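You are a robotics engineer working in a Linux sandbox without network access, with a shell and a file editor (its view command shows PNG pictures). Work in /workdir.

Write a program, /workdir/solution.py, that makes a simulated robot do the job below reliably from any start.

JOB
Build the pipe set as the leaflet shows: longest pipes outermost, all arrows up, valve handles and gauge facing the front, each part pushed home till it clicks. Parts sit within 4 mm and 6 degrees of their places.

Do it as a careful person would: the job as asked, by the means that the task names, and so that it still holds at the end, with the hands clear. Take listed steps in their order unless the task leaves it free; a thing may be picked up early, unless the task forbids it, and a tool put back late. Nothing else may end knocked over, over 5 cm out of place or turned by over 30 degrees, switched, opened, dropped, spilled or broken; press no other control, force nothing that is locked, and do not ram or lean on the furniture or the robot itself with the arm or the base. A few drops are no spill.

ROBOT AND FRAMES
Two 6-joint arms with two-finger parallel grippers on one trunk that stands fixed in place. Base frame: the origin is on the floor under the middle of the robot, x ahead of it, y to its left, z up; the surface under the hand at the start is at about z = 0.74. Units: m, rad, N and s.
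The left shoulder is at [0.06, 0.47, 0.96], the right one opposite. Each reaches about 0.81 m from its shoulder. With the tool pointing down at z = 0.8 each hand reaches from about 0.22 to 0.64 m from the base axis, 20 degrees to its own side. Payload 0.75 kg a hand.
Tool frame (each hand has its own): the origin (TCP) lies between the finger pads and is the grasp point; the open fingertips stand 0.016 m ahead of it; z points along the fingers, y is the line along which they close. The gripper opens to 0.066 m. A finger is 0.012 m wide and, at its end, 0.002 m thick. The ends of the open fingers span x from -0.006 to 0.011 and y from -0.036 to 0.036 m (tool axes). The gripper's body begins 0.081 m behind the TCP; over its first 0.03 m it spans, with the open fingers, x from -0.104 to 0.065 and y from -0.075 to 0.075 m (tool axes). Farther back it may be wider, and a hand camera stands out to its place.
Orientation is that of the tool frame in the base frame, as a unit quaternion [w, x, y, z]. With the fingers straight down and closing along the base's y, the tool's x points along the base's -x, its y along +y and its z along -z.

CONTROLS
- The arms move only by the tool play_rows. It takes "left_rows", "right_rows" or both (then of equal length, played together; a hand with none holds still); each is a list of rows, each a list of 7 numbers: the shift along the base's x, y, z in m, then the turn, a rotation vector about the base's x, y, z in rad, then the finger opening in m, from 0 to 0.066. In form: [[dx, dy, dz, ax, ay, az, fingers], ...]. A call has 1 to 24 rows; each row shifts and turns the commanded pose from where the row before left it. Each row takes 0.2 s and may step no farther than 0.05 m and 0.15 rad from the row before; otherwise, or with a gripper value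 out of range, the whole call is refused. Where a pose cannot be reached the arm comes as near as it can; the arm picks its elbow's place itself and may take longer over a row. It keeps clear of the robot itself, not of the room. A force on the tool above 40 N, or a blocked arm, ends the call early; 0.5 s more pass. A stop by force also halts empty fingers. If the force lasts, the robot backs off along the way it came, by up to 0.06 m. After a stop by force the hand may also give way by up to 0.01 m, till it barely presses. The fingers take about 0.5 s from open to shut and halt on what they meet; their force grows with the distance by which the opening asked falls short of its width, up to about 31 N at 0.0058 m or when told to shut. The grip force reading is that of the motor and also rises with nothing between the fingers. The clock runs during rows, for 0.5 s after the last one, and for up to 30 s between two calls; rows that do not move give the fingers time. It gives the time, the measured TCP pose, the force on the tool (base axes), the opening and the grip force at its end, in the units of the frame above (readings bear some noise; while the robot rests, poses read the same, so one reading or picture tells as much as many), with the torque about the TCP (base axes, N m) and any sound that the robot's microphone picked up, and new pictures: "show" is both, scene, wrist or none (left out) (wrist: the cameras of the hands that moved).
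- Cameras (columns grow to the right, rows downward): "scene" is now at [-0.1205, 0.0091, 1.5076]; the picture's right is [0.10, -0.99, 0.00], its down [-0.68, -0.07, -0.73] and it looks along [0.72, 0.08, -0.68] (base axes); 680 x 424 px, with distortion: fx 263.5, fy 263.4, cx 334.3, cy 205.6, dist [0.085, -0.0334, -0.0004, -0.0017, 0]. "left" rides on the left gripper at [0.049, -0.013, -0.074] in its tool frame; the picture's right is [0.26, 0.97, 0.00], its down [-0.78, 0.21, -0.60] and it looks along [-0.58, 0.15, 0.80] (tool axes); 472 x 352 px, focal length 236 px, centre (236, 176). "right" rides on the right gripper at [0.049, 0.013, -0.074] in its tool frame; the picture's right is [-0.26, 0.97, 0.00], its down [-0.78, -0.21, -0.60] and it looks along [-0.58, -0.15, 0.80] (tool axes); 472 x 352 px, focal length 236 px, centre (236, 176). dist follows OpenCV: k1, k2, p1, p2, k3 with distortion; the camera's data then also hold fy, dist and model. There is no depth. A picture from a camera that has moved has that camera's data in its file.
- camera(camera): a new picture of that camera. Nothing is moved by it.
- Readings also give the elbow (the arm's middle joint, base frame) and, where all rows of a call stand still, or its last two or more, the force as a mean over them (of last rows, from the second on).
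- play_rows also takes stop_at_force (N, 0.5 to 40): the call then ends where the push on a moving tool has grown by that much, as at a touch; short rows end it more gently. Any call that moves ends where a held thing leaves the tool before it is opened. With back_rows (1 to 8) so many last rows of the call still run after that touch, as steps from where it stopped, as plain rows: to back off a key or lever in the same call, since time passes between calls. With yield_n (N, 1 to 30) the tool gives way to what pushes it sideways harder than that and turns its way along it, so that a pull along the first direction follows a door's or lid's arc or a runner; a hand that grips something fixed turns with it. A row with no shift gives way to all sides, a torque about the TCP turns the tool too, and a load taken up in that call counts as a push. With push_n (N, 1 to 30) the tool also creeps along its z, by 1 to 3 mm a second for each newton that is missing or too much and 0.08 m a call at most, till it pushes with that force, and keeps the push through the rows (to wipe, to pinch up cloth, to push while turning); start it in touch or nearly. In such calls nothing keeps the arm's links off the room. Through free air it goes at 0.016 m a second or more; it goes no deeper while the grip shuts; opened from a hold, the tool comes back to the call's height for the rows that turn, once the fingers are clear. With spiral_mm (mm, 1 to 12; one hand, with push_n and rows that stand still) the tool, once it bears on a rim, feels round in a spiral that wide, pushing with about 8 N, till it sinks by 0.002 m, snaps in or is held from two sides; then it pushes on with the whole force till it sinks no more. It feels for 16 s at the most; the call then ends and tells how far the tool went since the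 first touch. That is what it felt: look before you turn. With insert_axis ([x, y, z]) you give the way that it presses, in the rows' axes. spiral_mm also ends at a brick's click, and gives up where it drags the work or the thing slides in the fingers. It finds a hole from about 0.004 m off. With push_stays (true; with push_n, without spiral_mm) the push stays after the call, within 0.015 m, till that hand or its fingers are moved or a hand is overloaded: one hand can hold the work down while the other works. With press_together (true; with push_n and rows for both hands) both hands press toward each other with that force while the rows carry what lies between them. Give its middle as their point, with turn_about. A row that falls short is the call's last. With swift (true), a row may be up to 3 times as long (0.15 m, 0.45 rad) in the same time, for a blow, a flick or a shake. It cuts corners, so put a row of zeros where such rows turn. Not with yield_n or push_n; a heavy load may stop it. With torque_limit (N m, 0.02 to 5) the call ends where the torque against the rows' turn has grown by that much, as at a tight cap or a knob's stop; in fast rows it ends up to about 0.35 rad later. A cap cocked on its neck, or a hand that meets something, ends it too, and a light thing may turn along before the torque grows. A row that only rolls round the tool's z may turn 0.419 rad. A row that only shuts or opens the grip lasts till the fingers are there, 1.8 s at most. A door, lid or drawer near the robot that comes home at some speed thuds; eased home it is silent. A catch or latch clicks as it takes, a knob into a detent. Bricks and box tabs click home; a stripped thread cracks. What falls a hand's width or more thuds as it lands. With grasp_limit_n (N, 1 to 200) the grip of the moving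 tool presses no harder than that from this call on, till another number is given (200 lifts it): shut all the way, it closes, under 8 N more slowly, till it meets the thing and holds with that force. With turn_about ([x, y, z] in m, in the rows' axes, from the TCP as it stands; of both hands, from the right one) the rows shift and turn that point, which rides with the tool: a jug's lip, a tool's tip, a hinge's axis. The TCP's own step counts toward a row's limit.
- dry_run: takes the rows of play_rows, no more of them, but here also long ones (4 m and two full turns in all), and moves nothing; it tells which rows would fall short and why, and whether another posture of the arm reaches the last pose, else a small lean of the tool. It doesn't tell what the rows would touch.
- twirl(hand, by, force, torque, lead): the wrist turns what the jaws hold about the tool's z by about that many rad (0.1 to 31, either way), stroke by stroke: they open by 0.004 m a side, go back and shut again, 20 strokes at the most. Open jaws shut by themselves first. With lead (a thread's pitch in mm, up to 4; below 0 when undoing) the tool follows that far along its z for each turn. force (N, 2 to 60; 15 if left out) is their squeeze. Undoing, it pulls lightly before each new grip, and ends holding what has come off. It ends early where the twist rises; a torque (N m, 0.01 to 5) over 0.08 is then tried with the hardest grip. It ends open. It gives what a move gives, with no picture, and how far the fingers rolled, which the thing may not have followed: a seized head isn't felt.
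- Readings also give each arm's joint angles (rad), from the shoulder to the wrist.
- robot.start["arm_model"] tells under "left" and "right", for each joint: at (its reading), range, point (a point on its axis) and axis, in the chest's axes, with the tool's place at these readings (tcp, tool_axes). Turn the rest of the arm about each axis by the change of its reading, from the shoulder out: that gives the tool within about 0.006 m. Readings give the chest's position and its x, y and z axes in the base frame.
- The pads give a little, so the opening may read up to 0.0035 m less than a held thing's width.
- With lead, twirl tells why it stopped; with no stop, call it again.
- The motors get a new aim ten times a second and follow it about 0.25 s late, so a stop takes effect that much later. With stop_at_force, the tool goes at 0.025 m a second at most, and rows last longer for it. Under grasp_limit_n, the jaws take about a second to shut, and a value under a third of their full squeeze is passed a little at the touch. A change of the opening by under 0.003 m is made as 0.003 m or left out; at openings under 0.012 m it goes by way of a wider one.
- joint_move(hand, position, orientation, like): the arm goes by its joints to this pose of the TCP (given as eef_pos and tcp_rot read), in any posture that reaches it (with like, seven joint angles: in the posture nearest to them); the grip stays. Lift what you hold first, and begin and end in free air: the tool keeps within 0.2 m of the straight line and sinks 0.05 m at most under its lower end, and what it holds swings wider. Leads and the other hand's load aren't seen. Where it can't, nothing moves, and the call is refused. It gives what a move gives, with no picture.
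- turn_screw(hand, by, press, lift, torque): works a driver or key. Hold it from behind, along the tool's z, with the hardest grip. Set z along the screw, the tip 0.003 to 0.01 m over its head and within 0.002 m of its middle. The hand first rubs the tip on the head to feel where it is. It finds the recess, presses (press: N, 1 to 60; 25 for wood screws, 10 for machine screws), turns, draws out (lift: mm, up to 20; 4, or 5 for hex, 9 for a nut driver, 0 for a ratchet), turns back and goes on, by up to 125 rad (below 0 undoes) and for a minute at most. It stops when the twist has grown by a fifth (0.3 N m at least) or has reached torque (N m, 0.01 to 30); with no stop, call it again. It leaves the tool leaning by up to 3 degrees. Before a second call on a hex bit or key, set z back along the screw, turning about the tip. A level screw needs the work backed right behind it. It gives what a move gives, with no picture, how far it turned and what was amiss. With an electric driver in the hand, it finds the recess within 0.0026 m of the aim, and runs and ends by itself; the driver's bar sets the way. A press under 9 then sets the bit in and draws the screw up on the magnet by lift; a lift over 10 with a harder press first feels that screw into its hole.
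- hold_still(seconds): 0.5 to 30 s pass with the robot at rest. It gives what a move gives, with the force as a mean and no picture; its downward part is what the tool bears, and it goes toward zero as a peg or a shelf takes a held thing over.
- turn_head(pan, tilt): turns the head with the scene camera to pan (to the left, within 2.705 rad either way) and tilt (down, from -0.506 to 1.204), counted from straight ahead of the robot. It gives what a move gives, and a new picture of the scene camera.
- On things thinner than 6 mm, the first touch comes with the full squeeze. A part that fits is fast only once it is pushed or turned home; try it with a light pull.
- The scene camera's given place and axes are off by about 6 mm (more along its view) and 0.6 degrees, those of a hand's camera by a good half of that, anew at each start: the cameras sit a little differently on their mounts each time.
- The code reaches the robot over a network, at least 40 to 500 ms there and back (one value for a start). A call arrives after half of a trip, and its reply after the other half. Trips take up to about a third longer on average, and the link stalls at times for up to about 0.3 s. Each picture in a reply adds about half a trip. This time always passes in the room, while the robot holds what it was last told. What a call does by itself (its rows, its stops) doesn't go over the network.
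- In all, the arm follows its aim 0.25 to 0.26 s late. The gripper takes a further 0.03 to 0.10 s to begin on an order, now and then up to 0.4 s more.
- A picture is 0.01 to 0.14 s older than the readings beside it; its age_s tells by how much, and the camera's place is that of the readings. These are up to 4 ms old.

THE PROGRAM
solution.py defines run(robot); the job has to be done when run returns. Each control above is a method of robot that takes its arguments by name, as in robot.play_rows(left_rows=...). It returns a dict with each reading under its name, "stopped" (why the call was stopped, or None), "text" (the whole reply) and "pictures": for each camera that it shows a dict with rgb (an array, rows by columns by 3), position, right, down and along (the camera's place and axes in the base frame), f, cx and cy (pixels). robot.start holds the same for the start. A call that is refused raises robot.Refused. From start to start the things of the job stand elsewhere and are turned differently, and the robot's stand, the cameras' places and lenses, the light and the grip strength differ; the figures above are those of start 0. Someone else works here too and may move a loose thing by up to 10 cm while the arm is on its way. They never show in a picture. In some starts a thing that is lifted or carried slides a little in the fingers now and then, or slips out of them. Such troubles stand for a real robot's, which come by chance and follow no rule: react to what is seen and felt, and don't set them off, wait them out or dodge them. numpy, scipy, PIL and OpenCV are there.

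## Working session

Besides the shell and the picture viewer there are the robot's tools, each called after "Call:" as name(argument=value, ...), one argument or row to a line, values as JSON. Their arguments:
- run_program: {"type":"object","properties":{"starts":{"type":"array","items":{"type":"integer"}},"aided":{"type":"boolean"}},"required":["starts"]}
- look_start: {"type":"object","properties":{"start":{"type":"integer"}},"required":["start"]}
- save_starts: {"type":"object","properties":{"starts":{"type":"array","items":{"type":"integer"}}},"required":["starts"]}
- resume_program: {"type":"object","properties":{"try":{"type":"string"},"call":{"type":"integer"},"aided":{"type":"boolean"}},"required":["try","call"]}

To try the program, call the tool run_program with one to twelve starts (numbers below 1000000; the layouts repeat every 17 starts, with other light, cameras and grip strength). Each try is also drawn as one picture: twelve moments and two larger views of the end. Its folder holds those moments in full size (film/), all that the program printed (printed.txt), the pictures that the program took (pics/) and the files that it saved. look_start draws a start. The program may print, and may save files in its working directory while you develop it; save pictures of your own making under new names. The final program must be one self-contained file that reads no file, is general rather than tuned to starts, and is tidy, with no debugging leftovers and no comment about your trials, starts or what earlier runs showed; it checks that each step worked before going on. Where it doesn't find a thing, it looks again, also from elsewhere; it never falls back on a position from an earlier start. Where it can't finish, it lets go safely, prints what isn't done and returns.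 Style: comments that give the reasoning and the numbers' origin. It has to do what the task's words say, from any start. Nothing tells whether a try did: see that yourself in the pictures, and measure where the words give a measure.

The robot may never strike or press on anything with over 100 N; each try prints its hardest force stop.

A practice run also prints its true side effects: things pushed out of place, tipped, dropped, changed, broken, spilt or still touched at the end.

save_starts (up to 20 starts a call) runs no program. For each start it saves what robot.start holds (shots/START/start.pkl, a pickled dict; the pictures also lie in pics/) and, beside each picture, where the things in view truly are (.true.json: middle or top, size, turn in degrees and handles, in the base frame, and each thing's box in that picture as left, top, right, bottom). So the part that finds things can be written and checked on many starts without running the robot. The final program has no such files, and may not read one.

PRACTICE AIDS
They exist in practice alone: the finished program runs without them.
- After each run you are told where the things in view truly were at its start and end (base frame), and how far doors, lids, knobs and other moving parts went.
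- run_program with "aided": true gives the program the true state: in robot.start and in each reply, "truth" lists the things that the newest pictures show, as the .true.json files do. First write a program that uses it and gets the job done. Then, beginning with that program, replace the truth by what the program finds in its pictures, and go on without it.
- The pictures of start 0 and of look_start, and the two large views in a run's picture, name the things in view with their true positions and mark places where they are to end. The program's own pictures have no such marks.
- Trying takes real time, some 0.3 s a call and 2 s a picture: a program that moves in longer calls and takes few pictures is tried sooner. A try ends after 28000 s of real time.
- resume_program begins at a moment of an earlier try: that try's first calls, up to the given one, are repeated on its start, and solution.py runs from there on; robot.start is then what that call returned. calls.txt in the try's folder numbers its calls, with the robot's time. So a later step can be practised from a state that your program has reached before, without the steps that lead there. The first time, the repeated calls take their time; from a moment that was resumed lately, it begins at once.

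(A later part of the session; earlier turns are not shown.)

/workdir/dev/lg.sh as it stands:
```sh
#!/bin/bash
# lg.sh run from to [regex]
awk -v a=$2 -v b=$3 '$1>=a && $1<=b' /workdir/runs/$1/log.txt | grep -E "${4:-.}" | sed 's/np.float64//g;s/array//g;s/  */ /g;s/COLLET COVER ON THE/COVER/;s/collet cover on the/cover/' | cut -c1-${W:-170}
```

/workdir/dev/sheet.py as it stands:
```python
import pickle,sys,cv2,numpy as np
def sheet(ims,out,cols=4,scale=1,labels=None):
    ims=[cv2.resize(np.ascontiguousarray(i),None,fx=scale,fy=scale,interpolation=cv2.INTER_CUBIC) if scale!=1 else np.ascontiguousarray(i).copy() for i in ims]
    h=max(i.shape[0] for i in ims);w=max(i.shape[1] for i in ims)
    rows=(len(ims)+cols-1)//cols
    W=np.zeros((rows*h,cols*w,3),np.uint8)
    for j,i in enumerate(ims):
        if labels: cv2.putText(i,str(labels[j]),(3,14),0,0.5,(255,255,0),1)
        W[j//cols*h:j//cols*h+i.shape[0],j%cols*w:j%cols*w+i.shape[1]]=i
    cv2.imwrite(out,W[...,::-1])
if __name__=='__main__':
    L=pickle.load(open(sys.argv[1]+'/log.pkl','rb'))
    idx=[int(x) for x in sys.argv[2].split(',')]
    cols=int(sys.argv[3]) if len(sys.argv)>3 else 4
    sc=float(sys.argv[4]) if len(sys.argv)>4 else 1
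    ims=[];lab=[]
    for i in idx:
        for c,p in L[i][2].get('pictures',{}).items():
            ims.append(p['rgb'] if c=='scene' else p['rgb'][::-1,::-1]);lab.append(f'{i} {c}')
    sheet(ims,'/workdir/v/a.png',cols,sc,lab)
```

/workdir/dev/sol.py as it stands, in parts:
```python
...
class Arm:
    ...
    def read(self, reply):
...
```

```bash
cd /workdir; cat dev/s/p8_world.py dev/s/p5_fit.py; cat dev/hook.py
```

```text
# ----------------------------------------------------------------------------------------------
# The scene, and moving and looking about in it.
# ----------------------------------------------------------------------------------------------

# Poses of the left tool (x, y, z, azimuth, pitch) that show all of its half of the table and
# exercise every joint for the calibration; the right arm mirrors them, half a round later.
SURVEY = [(0.45, 0.21, 1.03, 0, 20), (0.40, 0.12, 1.02, -50, -10), (0.33, 0.09, 0.99, -20, -15),
          (0.38, 0.05, 1.03, 30, -15), (0.30, 0.12, 0.95, -15, 15), (0.34, 0.26, 1.02, -10, -15),
          (0.29, 0.30, 0.95, 20, 15), (0.29, 0.48, 0.95, -35, 15), (0.30, 0.51, 1.03, -100, -15),
          (0.41, 0.47, 1.03, -100, -15), (0.40, 0.44, 1.02, -60, -15), (0.41, 0.31, 1.02, 20, -15)]
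PARKING = [(0.33, 0.37, 1.04, -25, 15), (0.3, 0.5, 1.09, 0, 25), (0.3, 0.55, 1.2, 10, 50)]
PATCHES = np.mgrid[0.33:0.6:0.25, -0.45:0.5:0.225].reshape(2, -1).T  # one picture of a search shows about that much
RESTING = leave([3, 3, 0], [0, 0, 1])


def gone(tally, share=0.3):
    """Whether too few of a thing's edges were found. Even white before a white wall shows 0.4 of them."""
    found, due = tally
    return due > 40 and found < share * due


def posture(arm, x, y, z, azimuth, pitch):
    mirror = 1 if arm.side == "left" else -1
    return joints_for(arm.side, pose((x, mirror * y, z), tool_axes(mirror * azimuth * DEG, pitch * DEG)))


class World(Rig):
    def __init__(self, robot, things):
        super().__init__(robot)
        self.things, self.table = things, Thing("table", None, local=pose(Z * TABLE_Z))
        self.strange = np.zeros((0, 3))
        self.focus = np.array([0.42, 0, TABLE_Z])  # where the work goes on, and so where to look after a trouble

    @property
    def scene(self):
        return [t for t in self.things if all(a.local is not None for a in t.lineage())]

    def freedom(self, thing, shift, turn):
        """How far a fit may move a loose thing. One that stands on the bare table cannot lean, and is set straight."""
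        if thing.flat:
            return RESTING
        T = thing.local
        held_up = any((abs(apply(inv(t.local), T[:3, 3])) < t.shape.points.max(0))[:2].all() for t in self.scene if t.flat)
        if held_up or abs(T[2, 2]) < 0.93 or apply(T, thing.shape.points)[:, 2].min() > 8 * MM:
            return leave(shift, turn)
        T = moved(T, np.r_[0, 0, 0, turn_between(T[:3, 2], np.sign(T[2, 2]) * Z)], apply(T, thing.middle))
        thing.local = pose(-Z * apply(T, thing.shape.points)[:, 2].min()) @ T
        return leave([shift, shift, 0.6], [0.2, 0.2, turn])

    def space(self, arm, without=(), others=None, brush=0):
        """What the arm has to keep clear of, with the other arm as it stands or in the given postures."""
        other = self.other(arm)
        points = [apply(t.pose(), t.shape.points) for t in self.scene if t is not arm.held and t not in without]
        points += [arm_skin(other.side, q, other.width) for q in ([other.q] if others is None else others)]
        return Space(arm, np.vstack([self.strange, *points]), self.table.local, brush)

    def go(self, arm, goal, opening=None, park=True):
        """Take a clear way to that posture; first the other arm parks and empty fingers go to the opening."""
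        if park:
            self.park(self.other(arm), goal)
        load = None
        if arm.held:
            points = apply(arm.held.local, arm.held.shape.points)
            load = points[thinned(points, 8 * MM)]
        elif opening is not None:
            arm.opening = float(opening)
        self.follow({arm: self.space(arm).route(goal, max(arm.width, arm.opening), load)})

    def park(self, arm, others_goal=None):
        """Go to the first parking place that leaves the other arm room, now and at its goal."""
        other, places = self.other(arm), np.array([posture(arm, *place) for place in PARKING])
        space = self.space(arm, others=[other.q] + [others_goal] * (others_goal is not None))
        q = places[space.room(places, WIDE, enough=0.06).argmax()]
        if norm(arm.q - q) > 0.1:
            self.go(arm, q, park=False)

    def viewpoint(self, arm, points, distance, liking, others=None):
        """A posture from which the arm's camera sees the points, and the share that it sees.

        liking(directions to the camera) rates the sides to look from, from 0 to 1.
        """
        n, middle, camera = 3000, points.mean(0), arm.camera()
        R = tool_axes(RNG.uniform(-np.pi, np.pi, n), RNG.uniform(-0.5, 1.6, n)) @ spin(2, RNG.normal(0, 0.35, n))
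        # The picture is clear in its middle, between the fingers, and on the side away from them.
        rays = unit(np.c_[RNG.normal(0, 0.1, n), RNG.uniform(-0.4, 0, n), np.ones(n)])
        reach = distance * RNG.uniform(1, 1.9, n)
        T = pose(middle - (R @ apply(camera, rays * reach[:, None])[..., None])[..., 0], R)
        Q, eyes = joints_for(arm.side, T), apply(T, camera[:3, 3])
        worth = (liking(unit(eyes - middle)) * distance / reach * (leeway(Q) > 0.05)
                 * np.exp(-0.5 * norm((Q - arm.q) * JOINT_LEVERS)))
        order = np.argsort(-worth)[:np.clip(np.count_nonzero(worth), 1, 300)]
        order = order[(self.space(arm, others=others).room(Q[order], WIDE, enough=0.02) > 0.015) & (worth[order] > 0)][:25]
        if not len(order):
            return None, 0
        other = self.other(arm)
        solids = [(t.shape.solids, t.pose()) for t in self.scene] + robot_solids(other.side, other.q, other.width)
        seen = np.array([np.mean(cast(eyes[k], unit(points - eyes[k]), solids + robot_solids(arm.side, Q[k], WIDE))[0]
                                 > norm(points - eyes[k]) - 0.02) for k in order])
        best = np.argmax(worth[order] * seen ** 3)
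        return Q[order[best]], seen[best]

    def look_at(self, points, distance, count, liking):
        """So many pictures of the points, each from a new side, by the nearest empty hand that can."""
        views, middle = [], points.mean(0)

        def worth(d):
            return liking(d) * np.prod([np.sin(angle_between(d, v.eye - middle)) ** 2 for v in views], 0)

        for arm in sorted(self.arms, key=lambda a: norm(SHOULDER[a.side] - middle)):
            while len(views) < count and not arm.held:
                q, seen = self.viewpoint(arm, points, distance, worth, others=[])
                if seen < 0.4:
                    break
                self.go(arm, q)
                views += self.pictures(arm)
        return views

    def search(self, around):
        """Check the scene round a place; then go on over the table, nearest places first, till nothing is missing."""
        views, patch = [], 0.08 * ring(1, 0.5) + Z * (TABLE_Z + 0.04)
        for k, spot in enumerate([around[:2], *PATCHES[np.argsort(norm(PATCHES - around[:2]))]]):
            views += self.look_at(patch + np.r_[spot, 0], 0.24, 2 if k else 3, lambda d: d[:, 2] > 0.7)
            if not views:
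                continue
            loose = [t for t in self.scene if t.parent is self.table]
            tallies = fit(views, {t: self.freedom(t, 1.5, 2) for t in loose}, self.scene, 6,
                          slack={view: leave(1.5, 0.3) for view in views})
            # What has slid along its own length still shows many of its edges, so all that fits poorly is sought anew.
            doubtful = {t: t.local for t in loose if gone(tallies[t], 0.5)}
            for thing in doubtful:
                thing.local = None
            sought = [t for t in self.things if t.local is None]
            LOG('    search', k, len(views), [(t.name, tallies[t].round() if t in loose else None) for t in sought])  #D
            find(views, self.table, self.scene, sought)
            LOG('      found', [(t.name, t.centre() / MM) for t in sought if t.local is not None])  #D
            missing = [t for t in sought if t.local is None and (t not in doubtful or gone(tallies[t]))]
            for thing, local in doubtful.items():
                if thing.local is None and (thing.flat or thing not in missing):
                    thing.local = local  # till a board or holder is found, the arms keep clear of where it was
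            if not missing:
                return
        raise Trouble("the %s is nowhere to be seen" % missing[0].name)

    def survey(self):
        """Look over the bare table with both hands at once."""
        views = []
        for k in range(len(SURVEY)):
            goals = {arm: posture(arm, *SURVEY[k - lag]) for arm, lag in zip(self.arms, (0, len(SURVEY) // 2))}
            if k:
                self.follow({arm: paced(arm.side, np.linspace(arm.q, q, 20)) for arm, q in goals.items()})
            else:
                for arm in reversed(self.arms):
                    self.jump(arm, goals[arm])
            views += self.pictures(*self.arms)
        return views

    def take_in(self, views):
        """Calibrate the arms and find everything."""
        known = calibrate(self.arms, views)
        find(views, self.table, [], [t for t in self.things if t.flat])
        fit(views, {self.table: leave([0, 0, 3], [0.3, 0.3, 0]), **{t: RESTING for t in self.scene}}, self.scene, 6, known=known)
        find(views, self.table, self.scene, [t for t in self.things if t.local is None])
        fit(views, {self.table: leave([0, 0, 2], [0.2, 0.2, 0]), **{t: self.freedom(t, 2, 2) for t in self.scene}},
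            self.scene, 4, known=known)
        self.strange = strange_obstacles(views, self.table, self.scene)
# ----------------------------------------------------------------------------------------------
# Things, and fitting their poses to the edges in pictures.
# ----------------------------------------------------------------------------------------------

@dataclass(eq=False)
class Thing:
    name: str
    shape: Shape
    key: int = WOOD           # the colour by which it is looked for
    front: bool = False       # whether its turn about its own z matters
    flat: bool = False        # whether it always lies flat on the table
    local: np.ndarray = None  # the pose in the parent's frame; None while it is not known
    parent: object = None     # the arm that holds it or the thing that it sits in; None: the base
    clues: np.ndarray = None  # what pictures have told so far of which way round it is

    @property
    def middle(self):
        return self.shape.centre if self.shape else 0.4 * X

    def frame(self, view=None):
        """The parent's pose, now or when that picture was taken."""
        if isinstance(self.parent, Arm):
            return view.tools[self.parent] if view else self.parent.T
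        return self.parent.pose(view) if self.parent else np.eye(4)

    def pose(self, view=None):
        return self.frame(view) @ self.local

    def centre(self, view=None):
        return apply(self.pose(view), self.middle)

    def lineage(self):
        return [self] + (self.parent.lineage() if isinstance(self.parent, Thing) else [])

    def attach(self, parent, T=None):
        """Give it another parent, where it is or at the pose T."""
        T = self.pose() if T is None else T
        self.parent = parent
        self.local = inv(self.frame()) @ T


def outline(view, wanted, scene, gap=3):
    """Where the edges of the wanted things should show, about gap pixels apart.

    Gives their points, pixels and normals in the picture, the materials behind and before the
    normals, and the index of their thing in wanted. The rest of the scene may hide them.
    """
    found = [np.zeros((0, 7))]
    for k, thing in enumerate(wanted):
        T, centre = thing.pose(view), thing.centre(view)
        step = gap * norm(centre - view.eye) / view.f
        if angle_between(centre - view.eye, view.T[:3, 2]) < 0.9 + thing.shape.radius / norm(centre - view.eye):
            points, tangents = map(np.vstack, zip(*(s.edges(apply(inv(T), view.eye), step) for s in thing.shape.solids)))
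            found.append(np.c_[apply(T, points), tangents @ T[:3, :3].T, np.full(len(points), k)])
    found = np.vstack(found)
    found = found[view.inside(view.project(found[:, :3]), 3)]
    points, owner, pixels = found[:, :3], found[:, 6].astype(int), view.project(found[:, :3])
    normals = unit(view.project(points + 1e-4 * found[:, 3:6]) - pixels) @ [[0, 1], [-1, 0]]
    # Two rays to each side tell whether this is an edge between two fields of some width.
    solids = [(t.shape.solids, t.pose(view)) for t in [*wanted, *(t for t in scene if t not in wanted)]]
    beside = np.concatenate([pixels + shift * normals for shift in (-0.2, 0.2, -1.2, 1.2)])
    hits = [x.reshape(4, -1) for x in cast(view.eye, view.rays(beside), solids + view.robot)]
    flip = hits[0][1] < hits[0][0]
    normals[flip] *= -1
    depth, material, which = (np.where(flip, x[[1, 0, 3, 2]], x) for x in hits)
    distance, drop = norm(points - view.eye), depth[1] - depth[0]
    good = ((abs(depth[0] - distance) < 2 * MM + 0.012 * distance) & ((material[0] != material[1]) | (drop > 6 * MM))
            & ((which[0] == owner) | (which[1] == owner) & (drop < 2 * MM)) & (material[:2] == material[2:]).all(0))
    return points[good], pixels[good], normals[good], material[0, good], material[1, good], owner[good]


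def edges_near(view, pixels, normals, inner, outer, reach):
    """The three best edges along each normal: how far off each is, and how well it suits (0 to 1)."""
    steps = np.arange(-reach - 2, reach + 3)
    at, image = pixels[:, None] + steps[:, None] * normals[:, None], view.rgb.astype(np.float32)
    tangents = normals[:, None, ::-1] * [1, -1]
    left, mid, right = (cv2.remap(image, (at + k * tangents).astype(np.float32), None, cv2.INTER_LINEAR,
                                  borderMode=cv2.BORDER_REPLICATE) for k in (-1, 0, 1))
    colour = (left + mid + right) / 3
    slope, aslant = norm(colour[:, 2:] - colour[:, :-2]), norm(left - right)[:, 1:-1]
    before, here, after = slope[:, :-2], slope[:, 1:-1], slope[:, 2:]
    offset = steps[2:-2] + 0.5 * (before - after) / np.minimum(before - 2 * here + after, -1e-3)
    strength = np.maximum(here - aslant[:, 1:-1], 0) ** 2 * ((here > before) & (here >= after))
    # The colours should go over from the one material to the other.
    seen = view.arm.palette.likeness(colour)
    lead = (np.take_along_axis(seen, inner[:, None, None], 2) - np.take_along_axis(seen, outer[:, None, None], 2))[..., 0]
    change = np.clip((lead[:, :-4] + lead[:, 1:-3] - lead[:, 3:-1] - lead[:, 4:]) / 3, 0, 1)
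    faint = 2 + 0.1 * colour[:, 2:-2].mean(-1)  # contrast counts in proportion to the brightness
    suits = strength / (strength + faint ** 2) * np.where(inner[:, None] == outer[:, None], 0.15, 0.04 + change)
    best = np.argsort(-suits, 1)[:, :3]
    return np.take_along_axis(offset, best, 1), np.take_along_axis(suits, best, 1)


def leave(shift, turn):
    """How far off a pose may be, in mm and degrees: one number for all axes, or one for each."""
    return np.r_[np.ones(3) * shift * MM, np.ones(3) * turn * DEG]


VIEW_SLACK = leave(0.5, 0.1)  # what is left of a camera's error after calibration


def fit(views, free, scene, reach=8, slack=None, known=None):
    """Move the free things ({thing: leave, in the parent's axes}) till their edges match the views.

    Each camera may shift a little; one that is given a slack of its own ({view: leave}) stays
    shifted. Given what is known of the arms' errors, those are corrected as well, and known is
    updated. Returns for each thing that moves the number of edge points that were found where
    they should be, and the number that should show.
    """
    wanted, arms = [t for t in scene if any(a in free for a in t.lineage())], sorted(views[0].stood, key=lambda a: a.side)
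    first = {t: 6 * k for k, t in enumerate(free)}
    own, errors = 6 * len(free), 24 * (known is not None)
    total, tally, slack = np.zeros(own + errors), {}, slack or {}
    for reach in (reach, 4) if reach > 4 else (reach,):
        seen = []
        for view in views:
            points, pixels, normals, inner, outer, owner = outline(view, wanted, scene)
            if not len(points):
                continue
            # How far an edge moves along its normal when its point moves.
            p = (points - view.eye) @ view.T[:3, :3]
            pull = np.c_[normals, -(normals * p[:, :2]).sum(1) / p[:, 2]] * view.f / p[:, 2:] @ view.T[:3, :3].T
            camera = -np.c_[pull, np.cross(points - view.eye, pull)]
            camera[np.array([t.parent is view.arm for t in wanted])[owner]] = 0  # what it holds moves with it
            J = np.zeros((len(points), own + errors))
            for k, thing in enumerate(wanted):
                for mover in (a for a in thing.lineage() if a in free):
                    i, R = owner == k, mover.frame(view)[:3, :3]
                    J[i, first[mover]:first[mover] + 6] = np.c_[
                        pull[i] @ R, np.cross(points[i] - mover.centre(view), pull[i]) @ R] * free[mover]
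            if errors:
                J[:, own:] = camera @ error_response(arms, view)
            seen.append((view, slack.get(view, VIEW_SLACK), J, camera, owner, inner != outer,
                         *edges_near(view, pixels, normals, inner, outer, reach)))
        prior = np.eye(own + errors)
        if errors:
            prior[own:, own:] = known
        step, shifts, tally = np.zeros(own + errors), np.zeros((len(seen), 6)), np.zeros((len(wanted), 2))
        for blur in [*np.geomspace(reach / 1.5, 0.7, 9), 0.7, 0.7]:
            H, g, backs = prior.copy(), -prior @ total, []
            tally[:] = 0
            for (view, scale, J, camera, owner, clear, offset, suits), shift in zip(seen, shifts):
                C = camera * scale
                miss = offset - (J @ step + C @ shift)[:, None]
                share = suits * np.exp(-0.5 * (miss / blur) ** 2)
                share /= share.sum(1, keepdims=True) + 0.06
                # Neighbouring points err alike, so each counts as if it were good to two blurs only.
                weight, target = share.sum(1) / (2 * blur) ** 2, (share * offset).sum(1) / (2 * blur) ** 2
                # The camera's own shift is eliminated here and worked out again below.
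                loose, link = np.linalg.inv((C.T * weight) @ C + np.eye(6)), (C.T * weight) @ J
                drag = C.T @ target - view.shift * scale / (scale ** 2 + 1e-12)
                H += (J.T * weight) @ J - link.T @ loose @ link
                g += J.T @ target - link.T @ loose @ drag
                backs.append((loose, link, drag))
                np.add.at(tally, owner, np.c_[share.sum(1) * clear, clear])
            step = np.linalg.solve(H, g)
            shifts = [loose @ (drag - link @ step) for loose, link, drag in backs]
        total += step
        for (view, scale, *_), shift in zip(seen, shifts):
            if view in slack:
                view.shift = view.shift + shift * scale
                view.place()
        for thing, k in first.items():
            thing.local = moved(thing.local, step[k:k + 6] * free[thing], apply(thing.local, thing.middle))
        if errors:
            correct(arms, views, step[own:])
    if errors:
        known[:] = np.linalg.inv(np.linalg.inv(H)[own:, own:])
    return dict(zip(wanted, tally))
"""Development only: recording, checkpoints and resuming."""
import pickle,time,io,sys,os,traceback,zlib
import numpy as np
class Rec:
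    def __init__(s,robot,n0=0):
        s._r=robot;s.start=robot.start;s.Refused=robot.Refused;s.n=n0;s.t=0;s.truth={};s.f=open('log.bin','wb');s.put('start',{},robot.start)
    def put(s,n,k,r):
        for t in r.get('truth') or []: s.truth.setdefault(t['name'],[]).append((s.n,t))
        s.t=r.get('time_s',s.t);pickle.dump((s.n,n,k,r),s.f);s.f.flush()
    def __getattr__(s,n):
        f=getattr(s._r,n)
        def g(**k):
            s.n+=1;r=f(**k);s.put(n,k,r);return r
        return g
def readlog(d):
    out=[];f=open(d+'/log.bin','rb')
    try:
        while True: out.append(pickle.load(f))
    except (EOFError,pickle.UnpicklingError): return out
def dump(w,G,name):
    idx=lambda p:None if p is None else 'table' if p is w.table else p.side if p in w.arms else w.things.index(p)
    S=dict(things=[(t.local,idx(t.parent),t.clues) for t in w.things],table=w.table.local,rng=G['RNG'].bit_generator.state,
        w={k:v for k,v in vars(w).items() if k not in('robot','arms','things','table','board','parts','cleared')},cleared=[(idx(a),idx(b)) for a,b in w.cleared],
        arms=[{k:(idx(v) if k=='held' else vars(v) if k=='palette' else v) for k,v in vars(a).items()} for a in w.arms])
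    pickle.dump(S,open(name,'wb'))
def restore(w,G,name):
    S=pickle.load(open(name,'rb'))
    obj=lambda i:None if i is None else w.table if i=='table' else w.arms[i=='right'] if isinstance(i,str) else w.things[i]
    for t,(l,p,c) in zip(w.things,S['things']): t.local,t.parent,t.clues=l,obj(p),c
    w.table.local=S['table'];G['RNG'].bit_generator.state=S['rng'];vars(w).update(S['w']);w.cleared=[(obj(a),obj(b)) for a,b in S.get('cleared',[])]
    for a,d in zip(w.arms,S['arms']):
        for k,v in d.items():
            if k=='palette': vars(a.palette).update(v)
            else: setattr(a,k,obj(v) if k=='held' else v)
def go_on(w):
    if not (getattr(w,'sorted',0) or getattr(w,'ready',0)): w.persist(w.begin);w.persist(w.place_board);w.sort_out()
    for p in w.parts:
        if p.parent is not p.base: w.persist(w.advance,p)
def wrap(G,resume):
    so=G['Fitter'].sort_out
    def sort_out(w): so(w);w.sorted=1
    G['Fitter'].sort_out=sort_out
    run0=G['run'];F=G['Fitter'];np.set_printoptions(precision=1,suppress=True,linewidth=200)
    def run(robot):
        n0=int(resume[1]) if resume else 0
        if resume: robot.start=dict(robot.start,pictures=readlog('/workdir/runs/'+resume[0])[0][3]['pictures'] if 0 else pickle.load(open(f'/workdir/runs/{resume[0]}/first.pkl','rb')))
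        pickle.dump(robot.start['pictures'],open('first.pkl','wb'))
        R=Rec(robot,n0);t0=time.time()
        out=open('log.txt','w');np.set_printoptions(legacy='1.25')
        G['LOG']=lambda *a:print(f'{R.n:4d} {R.t:4.0f}s',*[round(x,2) if isinstance(x,float) else x for x in a],flush=True,file=out)
        G['CHECK']=lambda w:dump(w,G,f'ck{R.n}.pkl')
        if resume: F.build=lambda w:(restore(w,G,f'/workdir/runs/{resume[0]}/ck{n0}.pkl'),go_on(w))
        try: run0(R)
        finally: print('END calls',R.n,'sim',round(R.t),'cpu',round(time.process_time()),'real',round(time.time()-t0),'MB',__import__('resource').getrusage(0).ru_maxrss//1000)
    return run
```

```bash
cd /workdir; for s in 19 20 23 24 25 26 27 28 29 32; do echo "== $s"; grep -E "TROUBLE" runs/019_start$s/log.txt | sed 's/collet cover on the/cover/;s/  */ /g' | cut -c1-100 | head -14; done
```

```text
== 19
 26 88s TROUBLE there is no clear way for the left arm
 608 1570s TROUBLE the test link did not click
 636 1641s TROUBLE the test link did not click
== 20
 110 296s TROUBLE there is no clear way for the left arm
 171 473s TROUBLE the long plastic pipe caught on the rim
 513 1362s TROUBLE the check valve caught on the rim
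 644 1695s TROUBLE there is no clear way for the left arm
 724 1895s TROUBLE a row fell short
 750 1974s TROUBLE the test link is not where it was
 783 2092s TROUBLE a row fell short
== 23
 158 431s TROUBLE the cover red taped copper pipe is not where it was
 164 449s TROUBLE a row fell short
 237 619s TROUBLE the cover blue taped copper pipe caught on the rim
 334 842s TROUBLE the cover long plastic pipe caught on the rim
 358 898s TROUBLE the cover long plastic pipe caught on the rim
 406 1008s TROUBLE the cover long plastic pipe caught on the rim
 430 1063s TROUBLE the cover long plastic pipe caught on the rim
 479 1179s TROUBLE the cover long plastic pipe caught on the rim
 506 1246s TROUBLE the cover long plastic pipe caught on the rim
 552 1348s TROUBLE the cover long plastic pipe caught on the rim
 575 1402s TROUBLE the cover long plastic pipe caught on the rim
== 24
 252 750s TROUBLE the cover red taped copper pipe caught on the rim
 510 1388s TROUBLE the check valve did not click
 566 1528s TROUBLE the gauge did not click
 592 1598s TROUBLE the gauge caught on the rim
 612 1650s TROUBLE the gauge is not where it was
== 25
 136 359s TROUBLE there is no clear way for the left arm
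 191 510s TROUBLE there is no clear way for the left arm
 373 928s TROUBLE there is no clear way for the right arm
 440 1104s TROUBLE the check valve caught on the rim
 468 1173s TROUBLE the check valve caught on the rim
 508 1275s TROUBLE the check valve caught on the rim
 594 1478s TROUBLE there is no clear way for the left arm
== 26
 140 412s TROUBLE there is no clear way for the left arm
 173 513s TROUBLE the cover red taped copper pipe is not where it was
 383 1062s TROUBLE a row fell short
 389 1084s TROUBLE stopped in row 22 (right hand): the force on the tool passed its limit at 40 N (t
 428 1200s TROUBLE the blue service valve caught on the rim
 454 1276s TROUBLE the blue service valve caught on the rim
 482 1355s TROUBLE the fingers missed the blue service valve
 521 1460s TROUBLE the blue service valve caught on the rim
 590 1644s TROUBLE the check valve caught on the rim
 614 1718s TROUBLE the check valve caught on the rim
 662 1857s TROUBLE the check valve caught on the rim
 687 1931s TROUBLE the check valve caught on the rim
 711 2010s TROUBLE the check valve is not where it was
 929 2596s TROUBLE a row fell short
== 27
 169 471s TROUBLE there is no clear way for the left arm
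 279 766s TROUBLE the red service valve is not where it was
 552 1467s TROUBLE the test link did not click
== 28
== 29
 317 757s TROUBLE the red service valve did not click
 345 832s TROUBLE the red service valve caught on the rim
 369 891s TROUBLE the red service valve is not where it was
 407 982s TROUBLE the red service valve did not click
 513 1237s TROUBLE the check valve caught on the rim
 547 1329s TROUBLE there is no clear way for the right arm
 547 1329s TROUBLE there is no clear way for the right arm
== 32
 197 510s TROUBLE there is no clear way for the left arm
 210 557s TROUBLE there is no clear way for the left arm
 210 557s TROUBLE there is no clear way for the left arm
 210 557s TROUBLE there is no clear way for the left arm
 220 593s TROUBLE there is no clear way for the left arm
 242 659s TROUBLE there is no clear way for the left arm
 242 659s TROUBLE there is no clear way for the left arm
 242 659s TROUBLE there is no clear way for the left arm
```

```bash
cd /workdir; W=200 dev/lg.sh 019_start25 330 470 "CHECK VALVE|miss|down|wiggled|TROUBLE|push|heard|check|watch" | head -80; cat dev/rp.py
```

```text
 331 840s miss [ 0.8 -1.1 110.7 0.3 -1.5 0. ]
 333 843s miss [ 0.4 0.2 97.8 -0.6 0.3 -0.5]
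 334 845s down 86 [-0.2 0.4 86.3 0.1 -0.1 -0.2] [2.7 0.4 2.8]
 335 846s down 74 [-0.3 -0.4 72.9 0. 0.1 0.2] [ 0.1 -0.9 3. ]
 336 850s down 0 [ 0.1 0.9 2.4 -0. 0.1 0.1] [-2.4 -3.4 8.2]
 337 852s heard snap
 337 852s push 13 [ 0.7 0.5 -2.1 -0. -0.1 0.3] [ 0.3 -0.6 18.1]
 341 856s check [ 0.2 -0. -2. 0.2 1.4 -0. ]
 356 897s watch 0.87
 358 902s miss [ 5.6 0.2 43.8 -1.2 -1.3 -1.2]
 360 906s miss [ 1.1 0.6 31.1 0.1 0. -0.2]
 362 909s miss [-0.5 0.6 37.1 0.1 0.2 0.2]
 363 911s down 18 [ 0.2 0.3 16. -0.1 -0.2 0.1] [2. 1.2 3.7]
 364 913s down 5 [ 0.1 0.3 5.2 -0. -0.1 0.1] [10.1 14.5 -0.7]
 365 914s down 0 [-0.1 0.3 1.7 -0. 0.1 0.1] [10.2 13.3 1.2]
 366 916s push 13 [-0.5 1.1 1.1 0.2 0.2 -0.1] [-5.5 -8.6 17.7]
 367 917s push 17 [-0.9 1.2 1.2 0.3 0.3 -0.1] [-3.2 -4.7 21.5]
 368 918s heard snap
 368 918s push 21 [-0.9 1.5 -0. 0.3 0.3 -0.1] [ 1.1 0.6 26.5]
 372 923s check [ 0.2 0.2 -0.2 -0.1 -0.8 -0.1]
 373 928s TROUBLE there is no clear way for the right arm
 396 998s watch 0.9
 398 1002s miss [-1.3 0.1 43.6 1. -0.4 -0.1]
 400 1006s miss [ 1.3 -0.7 29.1 -0.2 -0.6 0.1]
 402 1009s miss [ 1.2 -0.5 28. -0.1 -0.4 0.2]
 404 1012s miss [-0.5 0.7 30.4 -0.2 0.2 -0.1]
 405 1014s down 18 [-0.1 0.5 19.8 0.1 0.3 -0.1] [11.5 15.8 0.6]
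 406 1016s down 5 [-0.3 0.7 8.7 0.2 0.3 -0. ] [ 0.7 -0.3 4.2]
 407 1017s down 0 [-0.2 0.6 2.2 0.2 0.3 -0. ] [1.8 1.3 2.5]
 408 1018s push 13 [-0.1 0.8 0.6 0.1 0.1 -0.2] [-0.9 -3.3 14.9]
 409 1020s push 17 [ 0.2 0. 0.8 -0.2 0.5 -0.2] [ 6.8 6.5 14.5]
 410 1021s heard snap
 410 1021s push 21 [ 0.3 0.8 -0.5 -0.2 0.4 -0.2] [-2.1 -6. 24. ]
 414 1026s check [ 0.2 0.4 -0.3 0.4 -0.3 -1.1]
 420 1047s support check valve [234. 419.] 0.56
 420 1047s way round check valve [30. 5.5] 
 420 1047s CHECK VALVE pick right 1.76 pitch 60 at [ 0. 0. 18.] q [ 0.7 0.8 1.7 -1.2 1.2 2.5]
 423 1062s support check valve [117. 246.] 0.48
 429 1071s CHECK VALVE seat right 0.75 pitch 66 at [ 2.4 -4.7 19.8] q [ 1.1 1. 0.9 -1.3 0.6 1.5]
 431 1084s watch 1.0
 433 1088s support check valve [157. 501.] 0.31
 433 1088s way round check valve [32.3 12.6] 
 433 1088s miss [-4.8 10.3 40.6 5.4 3.5 0. ]
 435 1092s miss [ 1.7 -4.1 26.7 -1.2 -0.8 0.2]
 437 1095s miss [ 0.3 -0.1 29.4 -0.1 -0.1 0.1]
 438 1097s down 18 [-0.6 0.9 26.5 0.5 0.3 0.1] [ -6.4 -12.7 6.6]
 439 1103s wiggled [-4.1 1.4 26.4 0.2 0.6 0.1] [ -6.9 -15.4 2. ]
 440 1104s down 18 [-2.2 -0.2 26.1 0.5 0.9 0.1] [ 8.9 17.3 -2.7]
 440 1104s TROUBLE the check valve caught on the rim
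 449 1126s CHECK VALVE seat right 0.85 pitch 60 at [ 5.2 -11.6 18.4] q [ 1.1 1. 0.8 -1. 0.6 1.2]
 452 1138s watch 0.97
 454 1143s support check valve [158. 501.] 0.32
 454 1143s way round check valve [32.7 13.2] 
 454 1143s miss [ 3.5 -11.2 39.3 -8.6 -5.2 0. ]
 456 1147s miss [ 1.4 1.6 28.1 0.4 -0.5 -0.4]
 458 1150s miss [ 0.2 0.3 31. 1.6 -0.4 -0.1]
 460 1153s miss [ 0.4 1.1 29.8 -0.2 0.5 -0.2]
 462 1156s miss [ 0.3 1.9 31.9 -0.2 -0.2 -0.3]
 463 1158s down 18 [-0.8 2.4 27.8 0.8 0.2 -0.1] [1.2 3.2 6.1]
 464 1163s wiggled [-2.8 1.7 23.6 -0. -0.5 0. ] [ -7.7 -17.6 1.4]
 465 1165s down 18 [-1.5 -0.1 21.9 0.2 0.2 0.2] [ 9.6 17.7 -5.4]
 466 1166s down 5 [-2.1 0.2 17.7 0.9 0.4 0.3] [-1.6 -4.1 6.8]
 467 1172s wiggled [-4. 0.8 16.6 0.3 -0.1 -0.3] [ -8.6 -16.7 4.5]
 468 1173s down 5 [-3.6 0.3 16.8 0.8 0.7 0.2] [ 8.3 17.2 -2.6]
 468 1173s TROUBLE the check valve caught on the rim
"""rp.py run ck calls [cols scale]: replay offline from a checkpoint; overlays of the last fit at those calls."""
from ds import *
import hook,os
class Done(BaseException): pass
class Replay:
    class Refused(Exception): pass
    def __init__(s,L,n,last): s.L={x[0]:x for x in L};s.start=L[0][3];s.n=n;s.last=last
    def __getattr__(s,name):
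        def g(**k):
            s.n+=1
            if s.n>s.last or s.n not in s.L: raise Done
            x=s.L[s.n]
            if x[1]!=name or set(x[2])!=set(k): print('DIVERGED at',s.n,name,list(k),x[1],list(x[2]));raise Done
            return x[3]
        return g
def at(run,ck,last=10**6):
    d='/workdir/runs/'+run;R=Replay(hook.readlog(d),ck,last);w=Fitter(R);hook.restore(w,vars(sol),f'{d}/ck{ck}.pkl')
    return w,R
def views_at(w,R,n):
    r=R.L[n][3];w.note(r);return [View(r['pictures'][a.side],a,w.other(a)) for a in w.arms if a.side in r['pictures']]
def ov(v,scene,wanted,scale=1.4):
    P,u,n,a,b,o=outline(v,wanted,scene,3);im=cv2.resize(v.rgb,None,fx=scale,fy=scale,interpolation=cv2.INTER_CUBIC)
    if len(P):
        off,su=edges_near(v,u,n,a,b,4);sh=su*np.exp(-.5*(off/.7)**2);sh=sh.sum(1)/(sh.sum(1)+.06)
        for x,s,c in zip((u+.5)*scale-.5,sh,a!=b): cv2.circle(im,tuple(np.round(x).astype(int)),1,((0,255,0) if s>.5 else (255,0,255)) if c else (255,255,0),-1)
    return im[::-1,::-1]
if __name__=='__main__':
    calls=[int(x) for x in sys.argv[3].split(',')];w,R=at(sys.argv[1],int(sys.argv[2]),max(calls));ims={}
    np.set_printoptions(precision=1);fit0=sol.fit
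    def fit1(views,free,scene,*a,**k):
        r=fit0(views,free,scene,*a,**k)
        if R.n in calls: ims[R.n]=[ov(v,scene,list(r),float(sys.argv[5]) if len(sys.argv)>5 else 1.4) for v in views[-3:]]
        return r
    sol.fit=fit1
    if os.environ.get('V'): sol.LOG=lambda *a:print(R.n,*[round(x,2) if isinstance(x,float) else x for x in a])
    try: hook.go_on(w)
    except (Done,Trouble): pass
    finally: sheet(sum(ims.values(),[]),'/workdir/v/a.png',int(sys.argv[4]) if len(sys.argv)>4 else 2)
```

```bash
cd /workdir/dev; ls ../runs/019_start25/ | grep ck | tr '\n' ' '; git -C /workdir status 2>/dev/null | head -1; cat ds.py | head -30; diff <(sed -n '1,/^import sys;sys.path/p' ../runs/019_start25/solution.py) sol.py | head -5
```

```text
ck0.pkl ck103.pkl ck116.pkl ck135.pkl ck136.pkl ck156.pkl ck176.pkl ck191.pkl ck216.pkl ck228.pkl ck243.pkl ck25.pkl ck259.pkl ck272.pkl ck288.pkl ck311.pkl ck328.pkl ck341.pkl ck354.pkl ck372.pkl ck373.pkl ck394.pkl ck41.pkl ck414.pkl ck429.pkl ck440.pkl ck468.pkl ck487.pkl ck49.pkl ck500.pkl ck508.pkl ck538.pkl ck552.pkl ck565.pkl ck580.pkl ck593.pkl ck594.pkl ck611.pkl ck62.pkl ck626.pkl ck644.pkl ck659.pkl ck674.pkl ck688.pkl ck69.pkl ck711.pkl ck83.pkl """Development: load a log into Views."""
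import sys; sys.path.insert(0,'/workdir/dev')
import pickle, numpy as np, cv2
import sol
from sol import *
from sheet import sheet
np.set_printoptions(precision=3,suppress=True,linewidth=200)
class Fake:
    class Refused(Exception): pass
    def __init__(s,start): s.start=start
def load(run):
    L=pickle.load(open(f'/workdir/runs/{run}/log.pkl','rb'))
    rig=Rig(Fake(L[0][2]));V=[];truth={}
    for n,k,r in L:
        if 'left_eef_pos' in r: rig.note(r)
        for c,p in (r.get('pictures') or {}).items():
            if c!='scene' and n!='start':
                a=rig.arms[c=='right'];v=View(p,a,rig.other(a));v.truth=r.get('truth');V.append(v)
    return rig,V,L
RUNS={k:('013' if k<2 else '014' if k<10 else '015')+f'_start{k}' for k in range(17)}
def showerr(rig):
    for a in rig.arms: print('  ',a.side[0],'dq',np.degrees(a.errors[:6]),'mount',a.errors[6:9]*1000,np.degrees(a.errors[9:]))
def sifted(k):
    rig,V,L=load(RUNS[k]);E,H=pickle.load(open(f'/workdir/dev/cache/sift{k}.pkl','rb'))
    for a,e in zip(rig.arms,E): a.errors=e
    for v in V: v.place()
    return rig,V,H
def truths(V):
    tr={}
    for v in V:
1d0
< import os;os.environ['OMP_NUM_THREADS']=os.environ['OPENBLAS_NUM_THREADS']='1'
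1275c1274
< LINK_RADIUS, BODY_MARGIN, ROUTE_ROOM = 0.04, 4 * MM, 25 * MM
---
```

```bash
cd /workdir/dev; python3 - <<'E'
s=open('ds.py').read()
s=s.replace("import sol\n","""import os,types
if os.environ.get('OWN'):
    sol=types.ModuleType('sol');sys.modules['sol']=sol
    exec(open(f'/workdir/runs/{sys.argv[1]}/solution.py').read().split("\\nimport sys;sys.path")[0],vars(sol))
import sol
""",1)
open('ds.py','w').write(s)
E
time OWN=1 V=1 python3 rp.py 019_start25 429 433,437 2 1.6 | cut -c1-200
```

```text
429 CHECK VALVE  seat right 0.75 pitch 66 at [ 2.4 -4.7 19.8] q [ 1.1  1.   0.9 -1.3  0.6  1.5]
431     watch 0.97
433     refit [-4.3 -0.6  3.5] [-0.4 -5.8  0.8] [ 19. -20.   1.   1.  18. -21.  22.] [130. 308.]
433     measure (array([-0.4,  0.1,  0.4,  0.3, -1.2, -0.4]), np.float64(0.31)) (array([ 0.1,  0.1, -0.1,  0.3,  0.2,  0. ]), np.float64(0.61)) (array([-1.9, -0.2,  0.6,  0.1,  0.1,  0.2]), np.float64
433       support board [501. 655.] 0.76
433     refit [-0.2  0.3  0.2] [-0.3 -0.2  0.5] [-14. -67. -40. -45. -17. -56. -24.] [157. 501.]
433       support check valve [157. 501.] 0.31
433       way round check valve [32.3 12.6] 
433     miss [-4.8 10.3 40.6  5.4  3.5  0. ]
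435     measure (array([ 0.5, -0.3, -0.5, -0.1,  1.3,  0.2]), np.float64(0.3)) (array([-0.1,  0. ,  0.3, -0.1,  0. ,  0. ]), np.float64(0.62)) (array([ 1.6,  0.5,  0.9,  0. ,  0. , -0. ]), np.float64(
435       support board [494. 701.] 0.7
435     miss [ 1.7 -4.1 26.7 -1.2 -0.8  0.2]
437     measure (array([ 0. , -0.5, -0.1,  0. , -0.2, -0.1]), np.float64(0.29)) (array([-0.3, -0.1, -0. , -0. , -0.1, -0. ]), np.float64(0.59)) (array([-0.5, -0.7,  0.6,  0. , -0. ,  0. ]), np.float64
437       support board [499. 690.] 0.72
437     miss [ 0.3 -0.1 29.4 -0.1 -0.1  0.1]
real	0m5.765s
user	0m7.573s
sys	0m0.204s
```

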